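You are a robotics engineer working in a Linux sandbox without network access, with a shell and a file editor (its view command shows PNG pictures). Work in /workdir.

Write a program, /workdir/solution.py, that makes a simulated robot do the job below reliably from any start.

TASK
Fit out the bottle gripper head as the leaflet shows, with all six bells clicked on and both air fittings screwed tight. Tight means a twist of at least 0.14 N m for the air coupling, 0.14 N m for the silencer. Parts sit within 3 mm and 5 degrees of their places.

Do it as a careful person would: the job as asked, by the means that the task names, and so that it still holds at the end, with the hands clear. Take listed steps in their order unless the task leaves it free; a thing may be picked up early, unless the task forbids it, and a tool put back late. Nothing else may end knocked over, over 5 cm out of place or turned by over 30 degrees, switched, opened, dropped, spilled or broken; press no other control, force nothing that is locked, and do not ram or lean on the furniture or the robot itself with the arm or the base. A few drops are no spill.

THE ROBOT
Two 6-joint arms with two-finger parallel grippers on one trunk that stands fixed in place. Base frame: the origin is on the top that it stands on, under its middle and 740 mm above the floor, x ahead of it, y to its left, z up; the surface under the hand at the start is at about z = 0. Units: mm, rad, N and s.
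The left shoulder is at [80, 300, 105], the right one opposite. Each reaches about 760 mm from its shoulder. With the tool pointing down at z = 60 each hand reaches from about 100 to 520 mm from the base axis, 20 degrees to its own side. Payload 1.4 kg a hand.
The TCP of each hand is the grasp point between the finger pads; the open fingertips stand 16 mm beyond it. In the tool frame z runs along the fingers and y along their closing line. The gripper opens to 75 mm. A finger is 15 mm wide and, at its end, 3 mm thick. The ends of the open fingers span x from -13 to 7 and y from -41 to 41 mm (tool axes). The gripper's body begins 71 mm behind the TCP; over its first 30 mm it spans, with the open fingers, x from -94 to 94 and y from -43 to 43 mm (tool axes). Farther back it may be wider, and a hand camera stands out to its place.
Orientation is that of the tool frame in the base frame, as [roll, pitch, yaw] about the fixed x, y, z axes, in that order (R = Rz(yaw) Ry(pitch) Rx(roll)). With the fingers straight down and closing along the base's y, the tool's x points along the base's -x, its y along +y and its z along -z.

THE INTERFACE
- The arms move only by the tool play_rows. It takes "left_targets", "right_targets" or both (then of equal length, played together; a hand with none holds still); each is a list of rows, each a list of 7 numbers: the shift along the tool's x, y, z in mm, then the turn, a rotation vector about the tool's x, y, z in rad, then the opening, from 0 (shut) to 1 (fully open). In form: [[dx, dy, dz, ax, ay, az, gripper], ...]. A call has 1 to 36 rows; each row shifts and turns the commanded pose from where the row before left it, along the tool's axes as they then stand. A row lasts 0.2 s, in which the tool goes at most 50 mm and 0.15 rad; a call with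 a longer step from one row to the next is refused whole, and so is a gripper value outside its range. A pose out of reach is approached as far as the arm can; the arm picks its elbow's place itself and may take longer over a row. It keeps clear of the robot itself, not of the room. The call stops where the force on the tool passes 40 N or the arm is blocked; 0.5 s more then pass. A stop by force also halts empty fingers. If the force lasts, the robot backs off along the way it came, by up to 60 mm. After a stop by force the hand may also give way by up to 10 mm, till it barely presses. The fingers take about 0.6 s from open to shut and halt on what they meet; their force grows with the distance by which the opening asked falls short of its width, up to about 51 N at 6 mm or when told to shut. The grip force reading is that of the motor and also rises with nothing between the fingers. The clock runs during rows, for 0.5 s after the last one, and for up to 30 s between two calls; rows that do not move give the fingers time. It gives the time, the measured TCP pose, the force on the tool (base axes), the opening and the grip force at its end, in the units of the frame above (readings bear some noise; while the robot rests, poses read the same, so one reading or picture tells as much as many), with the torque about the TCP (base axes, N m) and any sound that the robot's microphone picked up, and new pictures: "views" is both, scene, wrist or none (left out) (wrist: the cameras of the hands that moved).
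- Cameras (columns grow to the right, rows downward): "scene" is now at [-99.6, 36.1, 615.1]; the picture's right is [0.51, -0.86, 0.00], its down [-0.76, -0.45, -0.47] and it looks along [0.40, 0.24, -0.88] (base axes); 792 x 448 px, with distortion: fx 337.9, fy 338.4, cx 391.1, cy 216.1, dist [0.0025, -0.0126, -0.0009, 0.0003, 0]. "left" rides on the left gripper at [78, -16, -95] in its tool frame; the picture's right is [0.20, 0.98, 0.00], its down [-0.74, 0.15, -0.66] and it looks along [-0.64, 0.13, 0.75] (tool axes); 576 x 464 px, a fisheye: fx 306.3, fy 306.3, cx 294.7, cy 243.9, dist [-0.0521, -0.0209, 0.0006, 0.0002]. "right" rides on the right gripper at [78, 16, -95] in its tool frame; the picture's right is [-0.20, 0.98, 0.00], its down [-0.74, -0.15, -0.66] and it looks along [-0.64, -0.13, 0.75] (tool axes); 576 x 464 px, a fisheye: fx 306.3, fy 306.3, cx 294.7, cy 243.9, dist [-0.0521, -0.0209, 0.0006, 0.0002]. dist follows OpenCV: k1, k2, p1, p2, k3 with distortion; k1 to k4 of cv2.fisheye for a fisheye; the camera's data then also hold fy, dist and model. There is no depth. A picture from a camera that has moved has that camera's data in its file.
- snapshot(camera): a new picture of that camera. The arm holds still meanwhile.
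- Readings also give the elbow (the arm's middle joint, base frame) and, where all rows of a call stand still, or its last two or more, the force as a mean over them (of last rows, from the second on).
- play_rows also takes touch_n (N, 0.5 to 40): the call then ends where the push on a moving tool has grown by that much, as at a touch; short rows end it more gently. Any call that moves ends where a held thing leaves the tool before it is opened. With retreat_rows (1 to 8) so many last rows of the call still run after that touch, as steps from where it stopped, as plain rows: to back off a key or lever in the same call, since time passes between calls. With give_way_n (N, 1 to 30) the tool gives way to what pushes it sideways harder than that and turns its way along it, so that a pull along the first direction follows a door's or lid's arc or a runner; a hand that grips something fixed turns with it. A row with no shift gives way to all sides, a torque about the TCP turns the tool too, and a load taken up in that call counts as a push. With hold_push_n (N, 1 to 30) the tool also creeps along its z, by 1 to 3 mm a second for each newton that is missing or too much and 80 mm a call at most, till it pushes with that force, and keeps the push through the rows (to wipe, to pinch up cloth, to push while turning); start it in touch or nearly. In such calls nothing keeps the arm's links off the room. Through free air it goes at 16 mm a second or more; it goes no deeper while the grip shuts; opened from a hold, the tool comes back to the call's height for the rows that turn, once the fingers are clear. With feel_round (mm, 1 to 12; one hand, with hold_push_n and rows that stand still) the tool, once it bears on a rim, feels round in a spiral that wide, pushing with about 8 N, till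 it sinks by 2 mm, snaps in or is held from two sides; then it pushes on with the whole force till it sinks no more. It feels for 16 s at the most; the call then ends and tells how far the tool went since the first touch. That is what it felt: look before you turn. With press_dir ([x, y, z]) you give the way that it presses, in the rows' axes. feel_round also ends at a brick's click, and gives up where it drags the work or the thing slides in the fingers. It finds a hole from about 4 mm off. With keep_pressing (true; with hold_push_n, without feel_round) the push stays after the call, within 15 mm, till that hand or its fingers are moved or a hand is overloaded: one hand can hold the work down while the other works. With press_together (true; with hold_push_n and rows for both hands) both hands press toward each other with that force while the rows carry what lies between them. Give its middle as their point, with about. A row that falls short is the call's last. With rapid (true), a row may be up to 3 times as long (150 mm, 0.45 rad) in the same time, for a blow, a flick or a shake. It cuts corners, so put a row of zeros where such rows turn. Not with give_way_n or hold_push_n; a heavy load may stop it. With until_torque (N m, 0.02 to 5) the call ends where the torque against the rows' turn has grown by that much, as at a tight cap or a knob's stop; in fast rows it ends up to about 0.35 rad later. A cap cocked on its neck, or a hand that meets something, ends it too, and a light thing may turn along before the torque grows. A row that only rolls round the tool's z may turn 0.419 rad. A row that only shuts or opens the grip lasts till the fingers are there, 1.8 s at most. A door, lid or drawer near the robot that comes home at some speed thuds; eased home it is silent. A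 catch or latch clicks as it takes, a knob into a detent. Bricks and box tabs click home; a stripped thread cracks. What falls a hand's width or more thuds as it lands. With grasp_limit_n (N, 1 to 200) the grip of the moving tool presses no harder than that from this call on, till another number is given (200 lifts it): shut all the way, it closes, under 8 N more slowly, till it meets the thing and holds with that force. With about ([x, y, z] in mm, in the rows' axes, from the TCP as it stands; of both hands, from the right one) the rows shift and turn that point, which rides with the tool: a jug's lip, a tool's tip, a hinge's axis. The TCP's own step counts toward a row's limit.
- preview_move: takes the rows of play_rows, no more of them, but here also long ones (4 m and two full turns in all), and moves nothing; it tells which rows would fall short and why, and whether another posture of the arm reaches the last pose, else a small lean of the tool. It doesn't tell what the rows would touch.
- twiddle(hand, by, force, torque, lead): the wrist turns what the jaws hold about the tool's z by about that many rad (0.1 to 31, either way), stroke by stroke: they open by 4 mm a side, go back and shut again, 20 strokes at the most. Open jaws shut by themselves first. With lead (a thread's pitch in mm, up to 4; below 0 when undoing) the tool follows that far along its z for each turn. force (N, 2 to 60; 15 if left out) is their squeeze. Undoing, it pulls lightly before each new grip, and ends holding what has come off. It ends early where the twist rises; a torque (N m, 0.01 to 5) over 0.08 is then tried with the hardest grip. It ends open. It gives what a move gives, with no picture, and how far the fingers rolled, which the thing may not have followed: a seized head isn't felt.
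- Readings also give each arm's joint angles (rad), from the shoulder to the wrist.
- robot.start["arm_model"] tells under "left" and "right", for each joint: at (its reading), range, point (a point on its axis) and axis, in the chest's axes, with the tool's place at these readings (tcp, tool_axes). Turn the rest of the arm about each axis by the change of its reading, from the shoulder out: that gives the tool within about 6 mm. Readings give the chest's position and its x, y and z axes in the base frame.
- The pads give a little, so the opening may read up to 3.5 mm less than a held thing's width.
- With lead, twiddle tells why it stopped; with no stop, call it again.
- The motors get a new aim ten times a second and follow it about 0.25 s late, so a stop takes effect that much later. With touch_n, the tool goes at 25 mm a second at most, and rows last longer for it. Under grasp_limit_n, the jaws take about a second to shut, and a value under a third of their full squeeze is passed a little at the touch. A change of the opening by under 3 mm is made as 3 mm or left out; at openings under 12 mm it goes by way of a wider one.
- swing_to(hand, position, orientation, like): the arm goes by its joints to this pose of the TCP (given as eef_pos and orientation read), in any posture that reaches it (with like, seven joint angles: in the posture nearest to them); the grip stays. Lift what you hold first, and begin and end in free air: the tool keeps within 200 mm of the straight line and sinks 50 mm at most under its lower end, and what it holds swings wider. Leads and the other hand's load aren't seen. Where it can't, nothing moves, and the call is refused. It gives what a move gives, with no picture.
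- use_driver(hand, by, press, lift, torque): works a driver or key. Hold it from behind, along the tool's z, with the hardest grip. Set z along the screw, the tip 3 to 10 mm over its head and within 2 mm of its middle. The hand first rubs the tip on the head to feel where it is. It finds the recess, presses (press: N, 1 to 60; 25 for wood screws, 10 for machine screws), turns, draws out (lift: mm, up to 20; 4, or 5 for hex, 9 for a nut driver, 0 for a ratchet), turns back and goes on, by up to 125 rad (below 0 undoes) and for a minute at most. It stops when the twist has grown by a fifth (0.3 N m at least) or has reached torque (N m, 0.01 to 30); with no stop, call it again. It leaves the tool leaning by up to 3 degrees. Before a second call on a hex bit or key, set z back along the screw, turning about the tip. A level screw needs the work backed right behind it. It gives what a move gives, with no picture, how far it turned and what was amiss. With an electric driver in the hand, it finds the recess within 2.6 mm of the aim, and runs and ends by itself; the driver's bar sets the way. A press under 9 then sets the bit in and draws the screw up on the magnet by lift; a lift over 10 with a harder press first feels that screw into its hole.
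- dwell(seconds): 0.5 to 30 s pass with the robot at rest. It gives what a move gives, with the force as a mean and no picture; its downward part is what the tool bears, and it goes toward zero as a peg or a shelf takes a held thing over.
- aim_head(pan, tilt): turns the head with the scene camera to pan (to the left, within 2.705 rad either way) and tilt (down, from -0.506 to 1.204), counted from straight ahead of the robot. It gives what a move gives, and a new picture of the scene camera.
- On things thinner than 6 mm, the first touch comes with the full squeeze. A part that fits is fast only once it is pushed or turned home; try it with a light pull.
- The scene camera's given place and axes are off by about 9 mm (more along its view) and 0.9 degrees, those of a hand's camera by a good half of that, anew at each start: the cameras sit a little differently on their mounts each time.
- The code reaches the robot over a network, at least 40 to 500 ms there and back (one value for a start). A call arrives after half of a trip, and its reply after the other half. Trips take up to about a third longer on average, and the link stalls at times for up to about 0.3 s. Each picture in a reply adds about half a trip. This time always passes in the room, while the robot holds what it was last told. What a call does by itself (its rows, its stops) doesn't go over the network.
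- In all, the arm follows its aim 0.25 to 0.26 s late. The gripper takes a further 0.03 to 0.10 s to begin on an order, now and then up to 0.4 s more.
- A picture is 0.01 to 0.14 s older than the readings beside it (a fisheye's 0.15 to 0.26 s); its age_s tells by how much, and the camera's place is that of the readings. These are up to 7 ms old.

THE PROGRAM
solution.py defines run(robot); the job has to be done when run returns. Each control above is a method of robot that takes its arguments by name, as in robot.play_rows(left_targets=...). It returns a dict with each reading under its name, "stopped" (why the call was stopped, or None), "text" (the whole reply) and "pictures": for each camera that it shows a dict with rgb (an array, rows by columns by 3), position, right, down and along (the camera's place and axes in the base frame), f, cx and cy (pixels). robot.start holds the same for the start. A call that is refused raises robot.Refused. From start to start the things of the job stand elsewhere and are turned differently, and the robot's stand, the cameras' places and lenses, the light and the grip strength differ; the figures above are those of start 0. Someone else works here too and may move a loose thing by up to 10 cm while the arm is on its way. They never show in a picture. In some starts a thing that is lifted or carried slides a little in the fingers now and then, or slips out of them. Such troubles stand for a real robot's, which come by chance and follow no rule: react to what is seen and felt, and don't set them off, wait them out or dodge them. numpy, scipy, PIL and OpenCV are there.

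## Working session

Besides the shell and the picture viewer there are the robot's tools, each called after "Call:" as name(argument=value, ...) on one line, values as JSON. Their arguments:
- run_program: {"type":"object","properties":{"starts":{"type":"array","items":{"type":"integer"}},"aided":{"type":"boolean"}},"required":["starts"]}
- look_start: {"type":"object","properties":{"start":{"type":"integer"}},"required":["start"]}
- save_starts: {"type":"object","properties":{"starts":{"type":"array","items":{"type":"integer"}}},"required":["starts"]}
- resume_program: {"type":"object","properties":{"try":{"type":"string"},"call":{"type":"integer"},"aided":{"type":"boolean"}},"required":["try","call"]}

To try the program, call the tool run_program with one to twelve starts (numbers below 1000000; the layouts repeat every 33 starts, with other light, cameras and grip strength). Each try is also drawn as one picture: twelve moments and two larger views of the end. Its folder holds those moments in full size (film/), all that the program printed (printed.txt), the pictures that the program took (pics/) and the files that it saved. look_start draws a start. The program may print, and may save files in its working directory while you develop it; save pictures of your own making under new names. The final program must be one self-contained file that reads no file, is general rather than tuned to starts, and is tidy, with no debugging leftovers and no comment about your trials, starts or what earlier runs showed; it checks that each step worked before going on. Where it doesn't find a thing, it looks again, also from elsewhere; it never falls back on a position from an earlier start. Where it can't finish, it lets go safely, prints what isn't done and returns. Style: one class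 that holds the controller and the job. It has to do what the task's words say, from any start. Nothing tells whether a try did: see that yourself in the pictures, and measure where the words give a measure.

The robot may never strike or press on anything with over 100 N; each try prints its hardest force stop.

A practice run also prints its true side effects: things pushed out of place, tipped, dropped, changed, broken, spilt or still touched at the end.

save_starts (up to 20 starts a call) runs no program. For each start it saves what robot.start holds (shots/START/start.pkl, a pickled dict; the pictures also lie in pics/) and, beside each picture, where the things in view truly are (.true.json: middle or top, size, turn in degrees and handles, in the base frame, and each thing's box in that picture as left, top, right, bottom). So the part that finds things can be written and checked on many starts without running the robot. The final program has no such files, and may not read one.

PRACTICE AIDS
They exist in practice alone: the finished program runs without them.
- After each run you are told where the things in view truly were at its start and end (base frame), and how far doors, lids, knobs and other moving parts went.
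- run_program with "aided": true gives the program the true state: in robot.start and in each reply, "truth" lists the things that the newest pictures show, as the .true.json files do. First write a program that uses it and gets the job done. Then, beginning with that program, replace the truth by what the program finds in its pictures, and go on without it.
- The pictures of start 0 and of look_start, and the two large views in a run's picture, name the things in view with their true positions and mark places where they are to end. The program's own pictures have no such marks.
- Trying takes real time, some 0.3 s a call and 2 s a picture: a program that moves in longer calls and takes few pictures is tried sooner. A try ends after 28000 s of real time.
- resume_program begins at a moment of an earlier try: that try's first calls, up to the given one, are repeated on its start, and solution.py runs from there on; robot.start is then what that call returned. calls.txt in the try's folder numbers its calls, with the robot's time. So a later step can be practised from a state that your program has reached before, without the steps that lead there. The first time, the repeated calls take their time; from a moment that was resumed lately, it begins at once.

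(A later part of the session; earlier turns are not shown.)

```bash
cd /workdir && cat src/d_room.py
```

```text
# ---------------------------------------------------------------- room to move


def finger_at(z):
    """The back edge and the thickness of a finger at some tool z."""
    return [np.interp(-z, -FINGER[:, 0], FINGER[:, k]) for k in (1, 2)]


def gripper_balls(hand, width):
    """Balls (x, y, z, r) in the tool's frame that fill the fingers, their housing and the camera."""
    balls = []
    for z, count in ((14, 3), (8, 3), (1, 4), (-8, 4), (-18, 4), (-30, 4), (-42, 4), (-55, 4)):
        back, thickness = finger_at(z)
        r = thickness / 2
        xs = np.linspace(back + r, FINGER_FRONT - r, count)
        balls += [(x, s * (width / 2 + r), z, r) for x in xs for s in (1, -1)]
    balls += [(x, y, -84, 17) for x in np.linspace(-77, -4, 4) for y in (-29, 0, 29)]
    balls += [(x, -SIDE[hand] * y, z, r) for x, y, z, r in ((85, 16, -103, 18), (55, 11, -111, 12), (25, 6, -117, 12))]
    return np.array(balls + [(-44, 0, -130, 38), (-44, 0, -166, 40)], float)


def part_balls(kind):
    points = np.vstack([ring[::2] for ring in hoops(kind, 2.0)])
    return np.column_stack([points, np.full(len(points), 3.5)])


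def moved(T, balls):
    centres = carry(T, balls[:, :3])
    return np.concatenate([centres, np.broadcast_to(balls[:, 3:], centres.shape[:-1] + (1,))], -1)


def arm_balls(hand, q, shares=(0.5, 0.75, 1.0)):
    """Balls (..., n, 4) round the wrist's motor and at these shares of the forearm; negative ones on the upper arm."""
    base, elbow, pitch, wrist = links(hand, q)[:4]
    centres = [elbow[..., 3] + abs(t) * ((pitch if t > 0 else base) - elbow)[..., 3] for t in shares]
    balls = np.stack(centres + [wrist @ [-55, 0, 0, 1]], -2)
    balls[..., 3] = 45
    return balls


def part_posts(kind, T):
    """Posts that hold a part."""
    if standing(T):
        tops = [(r, carry(T, (0, 0, top))) for body in SHAPE[kind] for r, _, _, top in body.tubes]
        return np.array([(x, y, r, 0, z) for r, (x, y, z) in tops])
    radius, axis = PART[kind].radius, np.outer((0.15, 0.5, 0.85), (0, 0, PART[kind].height))
    return np.array([(x, y, radius + 2, 0, z + radius) for x, y, z in carry(T, axis)])


def outside(*gaps):
    """Distance from a shape, given how far a point is beyond each of its faces; negative inside."""
    return np.sqrt(sum(np.maximum(gap, 0) ** 2 for gap in gaps)) + np.minimum(np.max(np.broadcast_arrays(*gaps), 0), 0)


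def spacing(posts, others, balls):
    """The least distance between each set of balls (sets, n, 4) and some posts and other balls."""
    p, least = balls[..., :3].astype(np.float32), np.float32(999)
    low, high = p.min((0, 1)) - 90, p.max((0, 1)) + 90
    for x, y, radius, bore, top in posts.astype(np.float32):
        if low[0] - radius < x < high[0] + radius and low[1] - radius < y < high[1] + radius and top > low[2]:
            off = np.hypot(p[..., 0] - x, p[..., 1] - y)
            aside = np.maximum(off - radius, bore - off) if bore else off - radius
            least = np.minimum(least, outside(aside, p[..., 2] - top))
    for ball in others.astype(np.float32):
        if ((low - ball[3] < ball[:3]) & (ball[:3] < high + ball[3])).all():
            least = np.minimum(least, np.linalg.norm(p - ball[:3], axis=-1) - ball[3] - 8)
    return (least - balls[..., 3]).min(-1)


def own_body(hand):
    """Posts and balls that fill the robot's feet, its mast and its other arm, parked."""
    feet = np.vstack([MAST_FOOT] + [ARM_FOOT + [*shoulder(side)[:2], 0, 0, 0] for side in SIDE])
    other = "left" if hand == "right" else "right"
    return feet, np.vstack([MAST, arm_balls(other, PARKED, (-1, -0.7, -0.35, 0, 0.35))])


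def body_gap(hand, q, opening):
    """How far the robot, which goes by its readings, takes its hand and forearm to be from its own body."""
    bulk = moved(links(hand, q)[-1], gripper_balls(hand, opening)[-25:])
    return spacing(*own_body(hand), np.concatenate([bulk, arm_balls(hand, q)], -2))


def clearance(room, balls):
    """The least distance between each set of balls (sets, n, 4) and the things in the room. The table
    counts only for the large balls, since fingertips and parts are meant to come down to it."""
    balls = balls.astype(np.float32)
    p, r = balls[..., :3], balls[..., 3]
    x, y, z = np.moveaxis(carry(inverse(room.plate), p), -1, 0)
    least = np.minimum(outside(abs(x) - PLATE_HALF[0], abs(y) - PLATE_HALF[1], z - PLATE_TOP), np.where(r > 5, z, 99))
    least = np.minimum(least, BENCH[1, 0] - x)
    x, y, z = np.moveaxis(carry(inverse(room.leaflet), p), -1, 0)
    sine, cosine = np.sin(LEAFLET_LEAN), np.cos(LEAFLET_LEAN)
    least = np.minimum(least, np.max([z * sine - x * cosine, abs(y) - LEAFLET_HALF, z - LEAFLET_LENGTH * cosine,
                                      x - LEAFLET_LENGTH * sine - 30], 0) - 6)
    return np.minimum((least - r).min(-1), spacing(room.posts, room.balls, balls))


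def bench_spots(plate, step, margin):
    """A grid of points on the bench."""
    xs, ys = (np.arange(low + margin, high - margin, step) for low, high in BENCH.T)
    return carry(plate, [(x, y, 0) for x in xs for y in ys])


def inland(plate, points):
    """How far points are from the bench's edges."""
    at = carry(inverse(plate), points)[..., :2]
    return np.minimum(at - BENCH[0], BENCH[1] - at).min(-1)


def over_plate(plate, point):
    return (abs(carry(inverse(plate), point)[:2]) < PLATE_HALF).all()


def out_from_under(plate, point, radius):
    """The shift that takes a circle round this point clear of the plate's edge."""
    at = carry(inverse(plate), point)[:2]
    beyond = at - np.clip(at, -np.array(PLATE_HALF), PLATE_HALF)
    return plate[:3, :2] @ unit(beyond) * max(radius - np.linalg.norm(beyond), 0)


def leaning(yaw, lean):
    """Tool pose(s) with the pads' point at the origin, pointing down but for a lean toward yaw."""
    return hinge(2, yaw) @ hinge(1, np.pi - np.asarray(lean)) @ pose((0, 0, -PAD))


def between(A, B, step, turn=0.145):
    """Poses along the straight way from A to B, without A."""
    spin = twist(inverse(A) @ B)[3:]
    count = int(max(np.linalg.norm(B[:3, 3] - A[:3, 3]) / step, np.linalg.norm(spin) / turn)) + 1
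    share = np.arange(1, count + 1)[:, None] / count
    poses = A @ pose(turn=share * spin)
    poses[:, :3, 3] += share * (B[:3, 3] - A[:3, 3])
    return list(poses)


def joint_line(hand, a, b, step):
    """Joint angles along the straight way from a to b, a row apart, without a."""
    tools = links(hand, np.linspace(a, b, 21))[-1]
    steps = twist(inverse(tools[:-1]) @ tools[1:])
    shift, turn = np.linalg.norm(steps.reshape(-1, 2, 3), axis=2).max(0)
    count = int(20 * max(shift / step, turn / 0.135)) + 1
    return np.linspace(a, b, count + 1)[1:]


def standing(T):
    return tilt(T) < 0.3


def grasp_for(kind, T):
    return PART[kind].upright if standing(T) else PART[kind].across


def wide_open(how):
    return min(how.width + 18, FULL_OPENING)


def barely_open(how):
    return max(how.width + 11, 23)


def odd_grasps(kind, T):
    usual = grasp_for(kind, T)
    return [usual] + [how for how in ODD_GRASPS[kind] if how is not usual]


def grip_point(how, T):
    """Where the pads take part(s); high enough for the fingertips to clear the table."""
    return np.maximum((T @ [0, 0, how.height, 1])[..., :3], (-np.inf, -np.inf, 12))


def snagged(thing, how, tools, opening):
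    """Which tool poses would bring the fingers against a thing on their way down, or shut them on the wrong spot."""
    points, caught = carry(thing.pose, skin(thing.kind)), False
    for lift in 0, 7, 15, 25:
        gap = opening / 2 - 1 if lift else how.width / 2 + 2.5 + how.aside / 4
        x, y, z = np.moveaxis(carry(inverse(above(tools.reshape(-1, 4, 4), lift)), points), -1, 0)
        back, thickness = finger_at(z)
        in_line = (z < 16.5) & (x > back - 1) & (x < FINGER_FRONT + 1)
        caught |= (in_line & (abs(y) > gap) & (abs(y) < opening / 2 + thickness + 1)).any(1)
    return caught.reshape(tools.shape[:-2])


def underside(kind, in_hand, tool, opening):
    """How low a held part, or else a fingertip, reaches."""
    tips = [(x, y * (opening / 2 + 2), 15.5) for x in (-5, FINGER_FRONT) for y in (1, -1)]
    return carry(tool, np.vstack([carry(in_hand, skin(kind)), tips]))[:, 2].min()


def standing_grips(hand, kind, yaws, leans):
    """Tool pose(s) for a part that stands at the origin."""
    how = PART[kind].upright
    return above(leaning(yaws, leans), how.height) @ pose((0, SIDE[hand] * how.aside, 0))


def lying_grips(kind, T, leans):
    """Tool poses (..., leans, 2) across the axis of lying part(s), from its top's side and from its foot's."""
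    heading = np.arctan2(T[..., 1, 2], T[..., 0, 2])[..., None, None] + [np.pi, 0]
    tools = leaning(heading, np.asarray(leans)[:, None])
    tools[..., :3, 3] += grip_point(PART[kind].across, T)[..., None, None, :]
    return tools


def set_downs(kind, how, in_hand, spots, yaws, attitude):
    """Tool poses (spots, yaws), turned like attitude but for their yaw, at which a held part just touches the table."""
    tools = hinge(2, yaws) @ attitude + np.zeros((len(spots), 1, 1, 1))
    part_pose = tools @ in_hand
    tools[..., :2, 3] += spots[:, None, :2] - (part_pose @ [0, 0, PART[kind].across.height, 1])[..., :2]
    tools[..., 2, 3] -= underside(kind, in_hand, attitude, barely_open(how))
    return tools


def errand(cost, hand, thing, how, grip, goal, place=None, opening=None):
    """A plan to carry a thing from one tool pose to another: to a place on the plate, or to the table."""
    return Record(cost=cost, hand=hand, thing=thing, how=how, grip=grip, goal=goal, place=place,
                  opening=opening or wide_open(how))
```

```bash
cd /workdir && cat src/e_job.py
```

```text
# ---------------------------------------------------------------- the job


class Job:
    """The controller of both arms, what it knows of the table, and the leaflet's steps.

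    A step that goes amiss raises RuntimeError; the part is then let go, looked for and tried again."""

    def __init__(self, robot):
        self.robot, self.reply = robot, robot.start
        self.errors = {hand: ARM_MEAN.copy() for hand in SIDE}
        self.doubt = {hand: np.diag(ARM_SPREAD ** 2) for hand in SIDE}
        self.sightings = {hand: [] for hand in SIDE}
        self.opening = {hand: FULL_OPENING for hand in SIDE}
        self.barred = {hand: [] for hand in SIDE}
        self.head_error = np.eye(4)
        self.plate = self.leaflet = self.spots = self.unseen = None
        self.working = self.held = self.last_taken = None
        self.calibrated, self.things, self.failures, self.fitted = [], [], [], []
        self.stages = [0] * len(SOCKETS)
        self.snapped = self.troubled = False
        self.patience = PATIENCE
        self.random = np.random.default_rng(0)

    # ------------------------------------------------------------ moving

    def reading(self, hand):
        turn = Rotation.from_euler("xyz", self.reply[hand + "_orientation"])
        return pose(self.reply[hand + "_eef_pos"], turn.as_rotvec())

    def angles(self, hand):
        read = np.delete(self.reply[hand + "_joint angles"], 2)
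        exact = joints(hand, self.reading(hand))
        return exact if abs(exact - read).max() < 0.03 else read

    def tool(self, hand):
        """Where the tool truly is."""
        return true_tool(hand, self.angles(hand), self.errors[hand])

    def aim(self, hand, T):
        """The joint readings at which the tool truly has the pose(s) T."""
        true = joints(hand, inverse(footing(hand, self.errors[hand])) @ T)
        return true - sagging(hand, true - self.errors[hand][:6], self.errors[hand])

    def play(self, hand, poses=(), rest=0, **options):
        """Plays rows through poses as the arm reads them, then rests; tells why it stopped, if it did."""
        path = [self.reading(hand), *poses]
        steps = [twist(inverse(A) @ B) for A, B in zip(path, path[1:])] + [np.zeros(6)] * rest
        rows = [[*step.tolist(), self.opening[hand] / FULL_OPENING] for step in steps]
        for first in range(0, len(rows), 36):
            self.reply = self.robot.play_rows(**{hand + "_targets": rows[first:first + 36]}, **options)
            self.snapped |= "snap" in str(self.reply.get("heard"))
            if self.reply["stopped"]:
                return self.reply["stopped"]
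        if "would meet" in self.reply["text"] and np.linalg.norm((self.reading(hand) - path[-1])[:3, 3]) > 5:
            self.barred[hand].append(joints(hand, path[-1]))
            raise RuntimeError("the robot is in its own way")

    def glide(self, hand, targets, step=25.0, **options):
        """Goes straight through true poses, slowly when the arm is stretched; tells why it stopped, if it did."""
        q = self.aim(hand, np.array(targets))
        if leeway(q).min() < 0:
            raise RuntimeError("a pose is out of reach")
        poses, step = [self.reading(hand)], min(step, 4 + 100 * min(slack(q).min(), slack(self.angles(hand))))
        for T in links(hand, q)[-1]:
            poses += between(poses[-1], T, step)
        return self.play(hand, poses[1:], **options)

    def move(self, hand, targets, step=25.0):
        """Glides through free air."""
        if self.glide(hand, targets, step):
            raise RuntimeError("a move was stopped: " + self.reply["stopped"])

    def settle(self, hand, T, tolerance=0.6):
        """Makes up for what the soft joints fall short of a pose."""
        for _ in range(4):
            miss = twist(inverse(self.tool(hand)) @ T)
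            if max(np.linalg.norm(miss[:3]), 50 * np.linalg.norm(miss[3:])) > tolerance:
                self.move(hand, [T])

    def grip(self, hand, opening, squeeze=200):
        """Opens or shuts the fingers and tells how wide they stand."""
        self.opening[hand] = min(opening, FULL_OPENING)
        self.play(hand, rest=1, grasp_limit_n=squeeze)
        return self.reply[hand + "_width"]

    def rise(self, hand):
        """Lifts the tool to its cruising height."""
        T = self.tool(hand)
        if T[2, 3] < CRUISING - 10:
            self.move(hand, self.ascents(hand, T[None], 0, 0.04)[0, 3:], 35)

    def swing(self, hand, goal):
        """Goes to joint angles at cruising height: straight, or tucked in where something is in the way."""
        self.rise(hand)
        start = self.angles(hand)
        first, last = (np.r_[q[0], TUCKED[1:5], q[5]] for q in (start, goal))
        routes = [[goal], [(start + goal + first + last) / 4, goal], [(first + last) / 2, goal], [first, last, goal]]
        best, room = None, None if self.leaflet is None else self.room(hand)
        for route in routes if room else routes[-1:]:
            q = np.vstack([joint_line(hand, a, b, 27 if self.held else 44) for a, b in zip([start] + route, route)])
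            gap = np.inf
            if room:
                balls = self.balls(hand, true_tool(hand, q, self.errors[hand]), q)
                gap = min(clearance(room, balls).min(), (balls[..., 2] - balls[..., 3]).min() - 55)
            if best is None or gap > best[0] + 2:
                best = gap, q
            if gap > 18:
                break
        if self.play(hand, links(hand, best[1])[-1]):
            raise RuntimeError("a swing was stopped: " + self.reply["stopped"])

    def park(self):
        if self.working:
            self.swing(self.working, PARKED)
            self.working = None

    def take_over(self, hand):
        """Lets this hand work, calibrated, with the other one out of the way."""
        if self.working != hand:
            self.park()
            self.working = hand
        if hand not in self.calibrated:
            self.calibrate(hand)
            self.calibrated.append(hand)

    def approach(self, hand, T, straight, level):
        """Goes over a pose and comes down to one of the levels of its ascent."""
        path = self.ascents(hand, T[None], straight)[0]
        self.swing(hand, self.aim(hand, path[-1]))
        self.move(hand, path[level:-1][::-1], 30)

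    # ------------------------------------------------------------ room to move

    def room(self, hand, *without, socket=None):
        """What this hand has to keep clear of, leaving out some loose things and one socket or port."""
        stacks = [(place, STACKS[stage]) for place, stage in zip(SOCKETS, self.stages)]
        stacks += [(place, [(16, 0, 88 if kind in self.fitted else STUD_TOP)]) for kind, place in PORTS.items()]
        on_plate = [(*place[:2], *post) for place, stack in stacks if place is not socket for post in stack]
        posts = np.array(FEET + on_plate, float)
        posts[:, :2] = posts[:, :2] @ self.plate[:2, :2].T + self.plate[:2, 3]
        loose = [part_posts(thing.kind, thing.pose) for thing in self.things if not any(thing is w for w in without)]
        shift = np.r_[self.errors[hand][6:8], 0, 0, 0]
        feet, body = own_body(hand)
        return Record(plate=self.plate, leaflet=self.leaflet, posts=np.vstack([posts, feet + shift, *loose]),
                      balls=body + shift[:4], socket=socket)

    def balls(self, hand, T, q, opening=None, loaded=True):
        """The hand, what it holds and its forearm, at tool poses and joint angles."""
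        own = gripper_balls(hand, max(self.opening[hand], self.reply[hand + "_width"]) if opening is None else opening)
        if self.held and loaded:
            own = np.vstack([own, moved(self.held.pose, part_balls(self.held.kind))])
        return np.concatenate([moved(T, own), arm_balls(hand, q)], -2)

    def ascents(self, hand, T, straight, margin=LEEWAY):
        """Six levels from each tool pose up to cruising height: three straight up, the others drawn
        in or out, or leant outward, as far as the arm demands."""
        z = T[:, 2, 3]
        look, top = np.maximum(LOOKING - z, straight), np.maximum(CRUISING - z, straight)
        path = np.repeat(T[:, None], 6, 1)
        path[:, :, 2, 3] += np.column_stack(np.broadcast_arrays(0, straight / 2, straight, look, (look + top) / 2, top))
        inward = unit((shoulder(hand) - T[:, :3, 3]) * [1, 1, 0])
        which, level = np.nonzero(np.broadcast_to(np.arange(6) > 2, path.shape[:2]))
        margin += 0.04
        for _ in range(16):
            q = self.aim(hand, path[which, level])
            far, bent = slack(q) < margin, q[:, 3] > JOINT_HIGH[3] - margin
            near = elbow_room(q) < margin
            turn = pose(turn=0.06 * bent[:, None] * np.cross((0, 0, 1), inward[which]))
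            path[which, level, :3, :3] = turn[:, :3, :3] @ path[which, level, :3, :3]
            path[which, level, :3, 3] += 10 * (1 * (far & ~bent) - near)[:, None] * inward[which]
            which, level = which[far | bent | near], level[far | bent | near]
            if not len(which):
                break
        return path

    def rate(self, hand, T, opening, room, straight, caution=1.0):
        """The cost of coming down to each tool pose; infinite where there is no reach or no room."""
        shape, T = T.shape[:-2], T.reshape(-1, 4, 4)
        cost = np.full(len(T), np.inf)
        near = np.flatnonzero(leeway(self.aim(hand, T)) > caution * LEEWAY)
        if len(near):
            path = self.ascents(hand, T[near], straight)
            q = self.aim(hand, path.reshape(-1, 4, 4)).reshape(-1, 6, 6)
            reached = leeway(q).min(1) > caution * LEEWAY
            for posture in self.barred[hand]:
                reached &= np.linalg.norm((q - posture) * [1, 1, 1, 0.5, 0.5, 0.3], axis=2).min(1) > 0.15
            near, path, q = near[reached], path[reached], q[reached]
        if len(near):
            balls = self.balls(hand, path.reshape(-1, 4, 4), q.reshape(-1, 6), opening, room.socket is None)
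            gap = clearance(room, balls).reshape(-1, 6).min(1)
            lean = np.arccos(-T[near, 2, 2].clip(-1, 1)) * np.sign(-T[near, 2, 0])
            cramped = np.where(gap > 4 * caution - 1, np.maximum(27 / (abs(gap) + 2) - 1.5, 0), np.inf)
            gap = body_gap(hand, q[:, ::2].reshape(-1, 6), opening).reshape(-1, 3).min(1)
            hugging = np.where(gap > 33 * caution - 10, np.maximum(40 - gap, 0) / 5, np.inf)
            cost[near] = (cramped ** 2 + hugging ** 2 + ((lean - 0.12) / 0.35) ** 2
                          + (np.maximum(0.3 - leeway(q[:, :3]).min(1), 0) / 0.15) ** 2
                          + (q[:, 0, 5] / 1.8) ** 2 + ((q[:, 0, 4] - np.pi / 2) / 0.6) ** 2)
        return cost.reshape(shape)

    # ------------------------------------------------------------ seeing

    def plate_edges(self):
        return plate_model(self.stages, self.fitted)

    def look(self, hand):
        """A picture of this hand's camera, with the fingers taken out."""
        self.play(hand, rest=1, views="wrist")
        view, width = develop(self.reply["pictures"][hand]), self.reply[hand + "_width"]
        view.hand, view.angles = hand, self.angles(hand)
        if not self.held and sum(s.angles is None for s in self.sightings[hand]) < 6:
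            fit = locate(view, finger_model(width), inverse(camera_mount(hand, self.errors[hand])), spread(4.5, 0.4))
            if fit and fit.score > 0.8:
                self.learn(hand, None, fit)
        view.pose = self.tool(hand) @ camera_mount(hand, self.errors[hand])
        cover_gripper(view, self.tool(hand), width)
        return view

    def see_plate(self, view):
        """Finds the plate in a hand camera's picture, learns from it, and gives its pose as seen from there."""
        hand, free = view.hand, view.free.copy()
        if self.held:
            cover_part(view.free, view, self.held.kind, self.tool(hand) @ self.held.pose, 5)

        def expected(errors):
            return inverse(true_tool(hand, view.angles, errors) @ camera_mount(hand, errors)) @ self.plate

        guess, lever = expected(self.errors[hand]), inverse(self.plate) @ self.tool(hand)
        J = np.column_stack([twist(inverse(guess) @ expected(self.errors[hand] + 1e-4 * d)) / 1e-4 for d in np.eye(22)])
        covariance = 2 * J @ self.doubt[hand] @ J.T + seen_from(lever, spread(1.2, 0.35))
        fit = locate(view, self.plate_edges(), guess, covariance)
        view.free = free
        if not fit or fit.count < 120 or fit.score < 0.5 or fit.surprise > 6:
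            return None
        self.learn(hand, view.angles, fit, seen_from(lever, spread(0.35, 0.1)))
        view.pose = self.tool(hand) @ camera_mount(hand, self.errors[hand])
        return view.pose @ fit.pose

    def learn(self, hand, angles, fit, noise=spread(0.5, 0.3)):
        """Adds a sighting of the plate at these joint angles, or of the fingers, and fits the arm's errors anew."""
        covariance = inverse(fit.information + inverse(spread(30, 10)))
        self.sightings[hand].append(Record(angles=angles, undo=inverse(fit.pose @ untwist(covariance @ fit.pull)),
                                           whiten=inverse(np.linalg.cholesky(covariance + noise))))
        sightings = self.sightings[hand]
        of_plate = np.array([s.angles is not None for s in sightings])
        q = np.array([PARKED if s.angles is None else s.angles for s in sightings])
        undo, whiten = np.array([s.undo for s in sightings]), np.array([s.whiten for s in sightings])

        def misses(x):
            errors = ARM_MEAN + x * ARM_SPREAD
            in_tool = np.where(of_plate[:, None, None], inverse(true_tool(hand, q, errors)) @ self.plate, np.eye(4))
            return np.einsum("nij,nj->ni", whiten, twist(undo @ inverse(camera_mount(hand, errors)) @ in_tool))

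        x = (self.errors[hand] - ARM_MEAN) / ARM_SPREAD
        for robust in (0, 1, 1):
            r = misses(x)
            J = np.stack([(misses(x + 1e-3 * d) - r) / 1e-3 for d in np.eye(22)], -1)
            weight = 1 / (1 + robust * (r ** 2).sum(1) / 15)
            normal = np.einsum("n,nij,nik->jk", weight, J, J) + np.eye(22)
            x = x - np.linalg.solve(normal, np.einsum("n,nij,ni->j", weight, J, r) + x)
        self.errors[hand] = ARM_MEAN + x * ARM_SPREAD
        self.doubt[hand] = inverse(normal) * np.outer(ARM_SPREAD, ARM_SPREAD)

    def outlooks(self, hand, spot, farthest, lowest):
        """Random postures in which the camera has a free view of a spot, and its distances."""
        bearing = -SIDE[hand] * np.arctan2(*(spot - shoulder(hand))[1::-1])
        low, high = (bearing - 1.2, -0.9, 0.5, 0.3, 0.9, -1.9), (bearing + 1.2, 1.2, 2.7, 1.38, 2.25, 1.9)
        q = self.random.uniform(low, high, (90000, 6))
        T = true_tool(hand, q, self.errors[hand])
        cameras, room = T @ camera_mount(hand, self.errors[hand]), self.room(hand)
        x, y, z = np.einsum("nij,ni->jn", cameras[:, :3, :3], spot - cameras[:, :3, 3])
        in_sight = (abs(x) < 0.35 * z) & (abs(y + 0.38 * z) < 0.25 * z) & (z < farthest)
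        usable = np.flatnonzero(in_sight & (leeway(q) > 0.15) & (T[:, 2, 3] > lowest) & (T[:, 2, 2] < -0.72))
        if len(usable):
            usable = usable[clearance(room, self.balls(hand, T[usable], q[usable])) > 35]
        usable = [k for k in usable if not blocked(room, spot[None], cameras[k, :3, 3])[0]]
        return q[usable], z[usable]

    def calibrate(self, hand):
        """Looks at the plate from postures as unlike each other as may be."""
        found = [self.outlooks(hand, carry(self.plate, (0, y, 100)), 420, CRUISING - 5) for y in (-80, 0, 80)]
        q, distance = map(np.concatenate, zip(*found))
        novelty, seen = 1 / (1 + abs(q[:, 5]) + abs(q[:, 4] - np.pi / 2)), 0
        for turn in range(12 if len(q) else 0):
            best = np.argmax(novelty / (distance + 50) ** 1.3)
            self.swing(hand, q[best])
            view = self.look(hand)
            if self.see_plate(view) is not None:
                seen += 1
                self.survey(view)
            if seen == 6:
                return
            apart = np.linalg.norm((q - q[best]) * [1.5, 1, 1, 1, 1.5, 0.7], axis=1)
            novelty = np.minimum(novelty, apart) if turn else apart
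        raise RuntimeError(f"the {hand} hand's camera does not find the plate")

    def overlook(self, pan, pitch=1.1):
        """A picture of the scene camera, with the arms taken out, set right by the plate where that shows."""
        self.reply = self.robot.aim_head(pan=float(pan), tilt=pitch)
        view = develop(self.reply["pictures"]["scene"])
        given, view.hand = view.pose, None
        view.pose = given @ self.head_error
        for hand in SIDE:
            cover_balls(view, arm_balls(hand, self.angles(hand), np.linspace(-1.4, 1.1, 21)))
            cover_balls(view, moved(self.tool(hand), gripper_balls(hand, FULL_OPENING)))
        cover_balls(view, MAST[:14])
        if self.plate is None:
            fit = find_plate(view)
            if fit and fit.score > 0.55:
                T = given @ fit.pose
                self.plate = hinge(2, np.arctan2(T[1, 0], T[0, 0]), T[:3, 3] * [1, 1, 0])
        else:
            fit = locate(view, self.plate_edges(), inverse(view.pose) @ self.plate, spread(4, 0.4))
        if fit and fit.score > 0.55 and fit.count > 300:
            view.pose = self.plate @ inverse(fit.pose)
            self.head_error = inverse(given) @ view.pose
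        return view

    def find_workplace(self):
        """Parks both arms and finds the plate, the leaflet and the parts."""
        for self.working in SIDE:
            self.swing(self.working, PARKED)
        self.working = None
        for pan in self.reply["head pan, tilt"][0], 0.0, 0.6, -0.6, 1.2, -1.2:
            view = self.overlook(pan, 0.95)
            fit = self.plate is not None and find_leaflet(view, self.plate)
            if fit and fit.score > 0.5:
                self.leaflet = view.pose @ fit.pose
                spots = bench_spots(self.plate, 35, 30) + [0, 0, 20]
                spots = spots[clearance(self.room("left"), np.insert(spots, 3, 0, 1)[:, None]) > 12]
                self.spots = np.vstack([spots, carry(self.plate, [(0, y, 70) for y in (-124, -41, 41, 124)])])
                self.unseen = np.ones(len(self.spots))
                self.survey(view)
                return
        raise RuntimeError("the plate and its leaflet are not to be seen")

    def survey(self, view):
        """Brings the list of loose things up to date with what a picture shows."""
        free, eye = view.free.copy(), view.pose[:3, 3]
        self.blank_out(view)
        view.patches, view.reach = colour_masks(view), 400 if view.hand else 1200
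        coloured = np.any(list(view.patches.values()), 0)
        uv = pixels(view, self.spots)
        shown = np.all([lookup(view.free, uv + nudge) for nudge in product((8, -8), repeat=2)], 0)
        shown &= (np.linalg.norm(self.spots - eye, axis=1) < view.reach) & ~blocked(self.room("left"), self.spots, eye)
        self.unseen[shown] *= 0.25
        fixtures = [place + np.vstack([circle(19, 35), circle(19, STUD_TOP)]) for place in PORTS.values()]
        fixtures += [place + circle(23, RIM_TOP) for place, stage in zip(SOCKETS, self.stages) if stage]
        for points, mask in product(fixtures, view.patches.values()):
            cover(mask, pixels(view, carry(self.plate, points)), 2)
        doubted = []
        for thing in sorted(self.things, key=lambda thing: np.linalg.norm(thing.pose[:3, 3] - eye)):
            height, radius = PART[thing.kind].mark
            mark = carry(thing.pose, (0, 0, height))
            uv = pixels(view, mark + self.random.uniform(-0.5, 0.5, (60, 3)) * radius)
            shown, room = lookup(view.free, uv), self.room("left", thing)
            if np.linalg.norm(mark - eye) < view.reach and shown.mean() >= 0.5:
                fit = fit_part(view, thing.kind, thing.pose, whereabouts(thing.kind, thing.pose, 6), room)
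                if convincing(thing.kind, fit, 0.6):
                    self.note(view, thing, fit.pose)
                elif not resting(thing.kind, thing.pose):
                    if view.hand and np.linalg.norm(mark - eye) < 300 and not blocked(room, mark[None], eye)[0]:
                        self.lose_track(thing)
                elif shown.all() and not blocked(room, mark[None], eye)[0]:
                    doubted.append((thing, mark, not lookup(coloured, uv).any()))
        for kind in "bell", "coupling", "sleeve", "pin", "silencer":
            for _ in range(2):
                if not sum(self.discover(view, kind, centre, area) for centre, area in blobs(view.patches[kind], 15)):
                    break
        for thing, mark, gone in doubted:
            if gone or self.missing(thing.kind) < 0:
                self.forget(thing)
                self.suspect(mark, 130)
        view.free = free

    def blank_out(self, view):
        """Takes the leaflet, the mounted parts and the held one out of a picture."""
        board = carry(self.leaflet, leaflet_corners())
        board = np.vstack([np.linspace(board[k], board[k - 1], 12) for k in range(4)])
        ahead = carry(inverse(view.pose), board)[:, 2] > 0
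        if ahead.sum() > 2:
            cv2.fillPoly(view.free.view(np.uint8), [np.rint(pixels(view, board[ahead])).astype(np.int32)], 0)
        held = [(self.held.kind, self.tool(self.working) @ self.held.pose)] if self.held else []
        for kind, T in self.mounted() + held:
            if carry(inverse(view.pose), T[:3, 3])[2] > 0:
                cover_part(view.free, view, kind, T, 4)

    def note(self, view, thing, T):
        """Takes in a sighting of a thing, unless it has been seen there from much closer."""
        distance = np.linalg.norm((T - view.pose)[:3, 3])
        if distance < 1.5 * thing.distance or np.linalg.norm((T - thing.pose)[:3, 3]) > 12:
            thing.pose, thing.distance = T, distance
        self.unseen[np.linalg.norm(self.spots - middle(thing), axis=1) < PART[thing.kind].radius + 15] = 0
        for mask in view.patches.values():
            cover_part(mask, view, thing.kind, T)

    def discover(self, view, kind, centre, area):
        """Tries a coloured patch for a part. One that has gone astray may also lie on the plate or lean on
        something, and takes a close look."""
        height, radius = PART[kind].mark
        mark, astray = ground(view, centre, height)[0], bool(self.last_taken) and self.missing(kind) > 0
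        distance = np.linalg.norm(mark - view.pose[:3, 3])
        share = area / (np.pi * (view.focal[0] * radius / distance) ** 2)
        if not (distance < view.reach and 0.12 < share < 8 and inland(self.plate, mark) > 0):
            return False
        if over_plate(self.plate, mark) and not astray:
            return False
        twin = min(self.things, key=lambda thing: np.linalg.norm(middle(thing) - mark), default=None)
        room, fit = self.room("left", twin if twin and twin.kind == kind else None), None
        if share > 0.3 and (view.hand or not self.last_taken):
            fit = identify(view, kind, centre, 5 + 0.4 * radius * max(share - 1, 0), room)
        if astray and view.hand and distance < 330 and not (fit and fit.score > 0.72):
            anyhow = tumbled(view, kind, centre, room)
            say('  tumbled', kind, fit and round(float(fit.score), 2), anyhow and (round(float(anyhow.score), 2), anyhow.pose[:3, 3].round(), int(np.degrees(tilt(anyhow.pose)))))  #dev
            fit = anyhow if anyhow and anyhow.score > max(0.68, fit.score + 0.15 if fit else 0) else fit
        if convincing(kind, fit, 0.62):
            new = Record(kind=kind, pose=fit.pose, distance=np.inf)
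            same = [thing for thing in self.things if alike(thing, new)]
            if kind == "bell" and any(thing.pose[:3, 2] @ new.pose[:3, 2] < -0.9 for thing in same):
                new.pose = end_over_end(kind, new.pose)
            self.forget(*same)
            self.things.append(new)
            self.note(view, new, new.pose)
            return True
        if self.missing(kind) > 0 and not (twin and np.linalg.norm(middle(twin) - mark) < 25):
            self.suspect(mark, 40, 2.0)
            self.suspect(ground(view, centre, 70)[0], 45, 2.0 * astray)
        return False

    def forget(self, *gone):
        self.things = [thing for thing in self.things if not any(thing is other for other in gone)]

    def lose_track(self, thing):
        """Gives up what is believed of a thing, to look for it afresh."""
        self.forget(thing)
        self.suspect(middle(thing), 60, 2.0)

    def suspect(self, point, radius, urge=1.0):
        """Marks the bench round a point as worth a look."""
        near = np.linalg.norm((self.spots - point)[:, :2], axis=1) < radius
        self.unseen[near] = np.maximum(self.unseen[near], urge)

    def seat(self, kind, place):
        return self.plate @ pose(place + [0, 0, PART[kind].seat])

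    def mounted(self):
        """Kind and pose of all that sits on the plate."""
        places = [(kind, place) for place, stage in zip(SOCKETS, self.stages) for kind in LAYERS[:stage]]
        places += [(kind, PORTS[kind]) for kind in self.fitted]
        return [(kind, self.seat(kind, place)) for kind, place in places]

    def missing(self, kind):
        """How many parts of this kind are neither mounted, nor held, nor known to be loose."""
        needed = (len(SOCKETS) if kind in LAYERS else 1) - sum(other == kind for other, _ in self.mounted())
        return needed - sum(thing.kind == kind for thing in [*self.things, self.held] if thing)

    def inspect(self, spot):
        """Surveys a spot from a new side, with the nearer hand that gets a free view of it, and gives the picture."""
        hands = sorted(SIDE, key=lambda hand: np.linalg.norm(spot - shoulder(hand)) - 150 * (hand == self.working))
        for hand, lowest in product(hands, (CRUISING - 5, 90)):
            q, distance = self.outlooks(hand, spot, 370, lowest)
            if len(q):
                self.take_over(hand)
                awkward = distance / 100 + abs(q[:, 5]) / 2 + abs(q[:, 4] - np.pi / 2)
                self.swing(hand, q[np.argmin(awkward + 2 * np.exp(-((q - self.angles(hand)) ** 2).sum(1)))])
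                view = self.look(hand)
                if np.linalg.norm(spot - self.plate[:3, 3]) < 250:
                    self.see_plate(view)
                self.survey(view)
                return view

    def search(self):
        """Looks for parts that are not accounted for, where the bench has been seen least: from above,
        then with the hands' cameras."""
        apart = np.linalg.norm(self.spots[:, None] - self.spots, axis=2)
        pans, inspected = [], np.zeros(len(self.spots), bool)
        for _ in range(30):
            self.unseen[inspected] = 0
            if self.unseen.max() < 0.3 or all(self.missing(kind) <= 0 for kind in PART):
                return
            k = np.argmax(self.unseen * (np.exp(-(apart / 70) ** 2) @ self.unseen + 10 * self.unseen))
            pan = np.clip(np.arctan2(self.spots[k, 1], self.spots[k, 0] + 160), -1.3, 1.3)
            say('search', self.spots[k].round(), self.unseen[k], {k: self.missing(k) for k in PART if self.missing(k)})  #dev
            if all(abs(pan - other) > 0.7 for other in pans):
                pans.append(pan)
                self.survey(self.overlook(pan))
            else:
                self.inspect(self.spots[k])
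                inspected |= apart[k] < 55
```

```bash
cd /workdir && cat src/f_job.py
```

```text
    def holding(self, hand):
        width = self.reply[hand + "_width"]
        return width > self.opening[hand] + 2 or width > 1.2 and self.reply[hand + "_finger_force"] > 2.5

    def see_held(self, view):
        """Measures how the part lies in the fingers; it may have slid or swung since it was gripped."""
        kind, tool = self.held.kind, self.tool(view.hand)
        pads = inverse(self.held.pose) @ pose((0, 0, PAD))

        def fit(swing, covariance):
            T = tool @ hinge(1, swing, (0, 0, PAD)) @ inverse(pads)
            return fit_part(view, kind, T, seen_from(pads, covariance), squash=self.held.how.squash)

        firm = fit(0, spread(0.8, 0.6))
        fits = [firm, fit(0, spread([4, 1, 4], [1.5, 7, 2]))]
        if not any(fit and fit.score > 0.55 for fit in fits):
            fits += [fit(swing, spread([6, 1, 6], [1.5, 7, 2])) for swing in np.arange(-4, 5) * 0.3]
        best = max(filter(None, fits), key=lambda fit: fit.score + 0.05 * (fit is firm), default=None)
        say('  held', [f and round(float(f.score), 2) for f in fits], best and twist(inverse(pads) @ inverse(self.held.pose) @ inverse(tool) @ best.pose @ pads) * [1, 1, 1, 57, 57, 57])  #dev
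        if best and best.score >= 0.45:
            self.held.pose = inverse(tool) @ right_way_up(view, kind, best.pose)

    # ------------------------------------------------------------ planning

    def tries(self, thing):
        """How often the hands have failed to take a thing from where it is."""
        return sum(alike(thing, other) for other in self.failures)

    def cheapest(self, hand, T, opening, room, ruled_out=False):
        """For grips (..., choices, 4, 4): the cost and tool pose of the best choice."""
        cost = np.where(ruled_out, np.inf, self.rate(hand, T, opening, room, 14))
        return cost.min(-1), np.take_along_axis(T, cost.argmin(-1)[..., None, None, None], -3)[..., 0, :, :]

    def grips(self, hand, thing):
        """For each lean, the cost and tool pose of the best grip; a finger fits into a bore only leaning outward."""
        how = grasp_for(thing.kind, thing.pose)
        if standing(thing.pose):
            foot = grip_point(how, thing.pose) - [0, 0, how.height]
            T = pose(foot) @ standing_grips(hand, thing.kind, YAWS, LEANS[:, None])
        elif tilt(thing.pose) > 2.8:
            T = pose(grip_point(how, thing.pose)) @ leaning(YAWS, LEANS[:, None])
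        else:
            T = lying_grips(thing.kind, thing.pose, LEANS)
        cost, T = self.cheapest(hand, T, wide_open(how), self.room(hand, thing), snagged(thing, how, T, wide_open(how)))
        return np.where(how.aside * LEANS < 0, np.inf, cost) + 3 * (hand != self.working) + 4 * self.tries(thing), T

    def fits(self, hand, kind, place):
        """For each lean, the cost and tool pose of the best way to seat a part; a fitting needs room to turn."""
        facts = PART[kind]
        T = pose(carry(self.plate, place + [0, 0, facts.seat])) @ standing_grips(hand, kind, YAWS, LEANS[:, None])
        cost = self.rate(hand, T, facts.upright.width + 10, self.room(hand, socket=place), facts.depth + 13)
        cost[(LEANS < -0.3) | (LEANS > 0.6) | (facts.upright.aside * LEANS < 0)] = np.inf
        if kind in PORTS:
            cost = np.min([np.mean([np.roll(cost, k, 1) for k in range(n + 1)], 0) + 24 / n for n in range(2, 8)], 0)
        return cost.min(1), T[np.arange(len(T)), cost.argmin(1)]

    def open_places(self, kind):
        if kind in PORTS:
            return [PORTS[kind]] * (kind not in self.fitted)
        return [place for place, stage in zip(SOCKETS, self.stages) if stage == LAYERS.index(kind)]

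    def free_spots(self, thing, hands, count=40):
        """Free places on the table for a thing that suit these hands best."""
        spots = bench_spots(self.plate, 25, 90)
        gap = clearance(self.room(hands[0], thing), np.insert(spots, 3, 0, 1)[:, None]) - PART[thing.kind].radius
        awkward = sum(abs(np.linalg.norm(spots - shoulder(hand), axis=1) - 370) for hand in hands)
        awkward -= 2 * np.minimum(gap, 90) + np.minimum(inland(self.plate, spots), 260)
        awkward -= 2 * np.minimum(np.linalg.norm(spots + [30, 0, 0], axis=1), 260)
        return spots[[k for k in np.argsort(awkward) if gap[k] > 20][:count]]

    def plan(self, kind):
        """The cheapest next carry for such a part: to its place if it can, or else to a better spot."""
        things = [thing for thing in self.things if thing.kind == kind]
        strays = [thing for thing in things if over_plate(self.plate, middle(thing)) and middle(thing)[2] > PLATE_TOP]
        things = strays or things
        fits = {hand: [(place, *self.fits(hand, kind, place)) for place in self.open_places(kind)] for hand in SIDE}
        grips = [(hand, thing, *self.grips(hand, thing)) for thing in things for hand in SIDE]
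        plans = []

        def best():
            return min((plan for plan in plans if np.isfinite(plan.cost)), key=lambda plan: plan.cost, default=None)

        for hand, thing, cost, T in grips:
            for place, fit_cost, goal in fits[hand] if standing(thing.pose) else ():
                k = np.argmin(cost + fit_cost)
                total = cost[k] + fit_cost[k] - np.linalg.norm(goal[k, :3, 3] - shoulder(hand)) / 40
                plans.append(errand(total, hand, thing, PART[kind].upright, T[k], goal[k], place))
        if not best() or best().cost > 8:
            seating = {hand: np.min([cost for _, cost, _ in fits[hand]], 0) for hand in SIDE}
            for hand, thing, cost, T in sorted(grips, key=lambda grip: grip[2].min())[:2]:
                if np.isfinite(cost.min()):
                    plans += self.plans_aside(hand, thing, cost, T, seating)
        for way in self.plans_out, self.plans_clearing:
            for thing in sorted(things, key=self.tries):
                if not best():
                    plans += way(thing)
        return best()

    def plans_aside(self, hand, thing, grip_cost, grip, seating):
        """Ways to set a thing down where it can be seated from: standing, or else laid ready to be stood up."""
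        kind, how, plans = thing.kind, grasp_for(thing.kind, thing.pose), []
        mounter = min(SIDE, key=lambda other: seating[other].min())
        spots = self.free_spots(thing, [hand, mounter])
        onward = np.full(len(spots), 40.0)
        for other in SIDE:
            leans = np.isfinite(seating[other])
            if leans.any():
                yaws = np.arctan2(*(spots - shoulder(other))[:, 1::-1].T)[:, None, None] + [-1, -0.5, 0, 0.5, 1]
                T = pose(spots)[:, None, None] @ standing_grips(other, kind, yaws, LEANS[leans, None])
                cost = self.cheapest(other, T, wide_open(PART[kind].upright), self.room(other, thing))[0]
                onward = np.minimum(onward, (cost + seating[other][leans]).min(1))
        onward += 60 * (np.linalg.norm((spots - middle(thing))[:, :2], axis=1) < 40) * standing(thing.pose)
        room = self.room(hand, thing)
        ready = self.free_spots(thing, [hand])[:20]
        for k in [k for k in np.argsort(grip_cost) if np.isfinite(grip_cost[k])]:
            in_hand = inverse(grip[k]) @ thing.pose
            tilts = tilt(leaning(0.0, LEANS) @ in_hand)
            raising = leaning(0.0, LEANS[np.argmin(tilts)])
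            if tilts.min() < (0.8 if kind == "pin" else 0.3):
                T = set_downs(kind, how, in_hand, spots, YAWS[::2], raising)
                cost = self.rate(hand, T, wide_open(how), room, 14) + onward[:, None]
            elif len(plans) < 2 and tilts.min() < 2.1:
                T = set_downs(kind, how, in_hand, ready, YAWS, grip[k] if tilt(thing.pose) < 2.1 else raising)
                again = lying_grips(kind, T @ in_hand, LEANS[-1:])[:, :, 0, 0]
                cost = 50 + sum(self.rate(hand, A, wide_open(how), room, 14) for A in (T, again))
            else:
                continue
            goal = T.reshape(-1, 4, 4)[cost.argmin()]
            plans.append(errand(grip_cost[k] + cost.min(), hand, thing, how, grip[k], goal))
            if standing(thing.pose) and sum(np.isfinite(plan.cost) for plan in plans) == 2:
                break
        return plans

    def odd_grip(self, hand, thing, how, room):
        """The cost and tool pose of the best of many random grips: from any side, a little askew or off-centre."""
        draw, count, opening = self.random.uniform, 40000, barely_open(how)
        turns, flips = draw(-np.pi, np.pi, (count, 2)), np.pi * (np.arange(count) % 2)
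        for margin in 0.0, 0.03:
            askew, lift = 0.6 * draw(-1, 1, count) ** 3, draw(0, 3, count)
            shift = draw((-3, 0, -3), (6, 0, 0), (count, 3))
            T = thing.pose @ hinge(2, turns[:, 0]) @ hinge(0, how.endwise * np.pi / 2, (0, how.aside, how.height))
            T = T @ hinge(1, turns[:, 1]) @ hinge(2, flips + askew) @ hinge(2, 0 * flips, shift - [0, 0, PAD])
            T[:, 2, 3] += lift
            some = np.flatnonzero((T[:, 2, 2] < -0.35) & (abs(T[:, 2, 1]) < 0.6))
            some = some[leeway(self.aim(hand, T[some])) > margin][:7000]
            if not len(some):
                return np.inf, None
            again = self.random.choice(some, count)
            turns, flips = turns[again] + draw(-0.1, 0.1, (count, 2)), flips[again]
        balls = self.balls(hand, T[some], self.aim(hand, T[some]), opening)
        some = some[(clearance(room, balls) > 0.6) & (balls[..., 2].min(1) > 3)][:2500]
        some = some[~snagged(thing, how, T[some], opening)][:900]
        oddness = (askew / 0.13) ** 2 + (T[:, 2, 1] / 0.3) ** 2 + lift / 2 + ((shift / 3) ** 2).sum(1)
        cost = self.rate(hand, T[some], opening, room, 10, 0.4) + oddness[some]
        return (cost.min(), T[some[cost.argmin()]]) if len(some) else (np.inf, None)

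    def plans_out(self, thing, keep_free=None):
        """Ways to draw a thing from a far or cramped spot, or from among some balls, to a free one."""
        plans = []
        for hand, how in product(SIDE, odd_grasps(thing.kind, thing.pose)):
            room = self.room(hand, thing)
            grip_cost, grip = self.odd_grip(hand, thing, how, room)
            if np.isfinite(grip_cost):
                spots = self.free_spots(thing, [hand], 150)
                spots = spots[np.linalg.norm(spots - middle(thing), axis=1) > 70]
                if keep_free is not None:
                    apart = np.linalg.norm(spots[:, None] + [0, 0, 40] - keep_free[:, :3], axis=2) - keep_free[:, 3]
                    spots = spots[apart.min(1) > 60]
                T = set_downs(thing.kind, how, inverse(grip) @ thing.pose, spots, YAWS, grip)
                cost = self.rate(hand, T, barely_open(how), room, 10, 0.9) + np.arange(len(spots))[:, None] / 30
                if len(spots):
                    goal = T.reshape(-1, 4, 4)[cost.argmin()]
                    plans.append(errand(grip_cost + cost.min(), hand, thing, how, grip, goal, opening=barely_open(how)))
        return plans

    def plans_clearing(self, thing):
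        """Ways to move something that stands in the way to a thing."""
        plans = []
        for hand, how in product(SIDE, odd_grasps(thing.kind, thing.pose)):
            cost, grip = self.odd_grip(hand, thing, how, self.room(hand, *self.things))
            if np.isfinite(cost):
                path = self.ascents(hand, grip[None], 10)[0]
                swept = self.balls(hand, path, self.aim(hand, path), wide_open(how)).reshape(-1, 4)
                for other in self.things:
                    gap = np.linalg.norm(swept[:, :3] - middle(other), axis=1) - swept[:, 3]
                    if other is not thing and gap.min() < 1.4 * PART[other.kind].radius + 5:
                        plans += self.plans_out(other, swept)
        return plans
```

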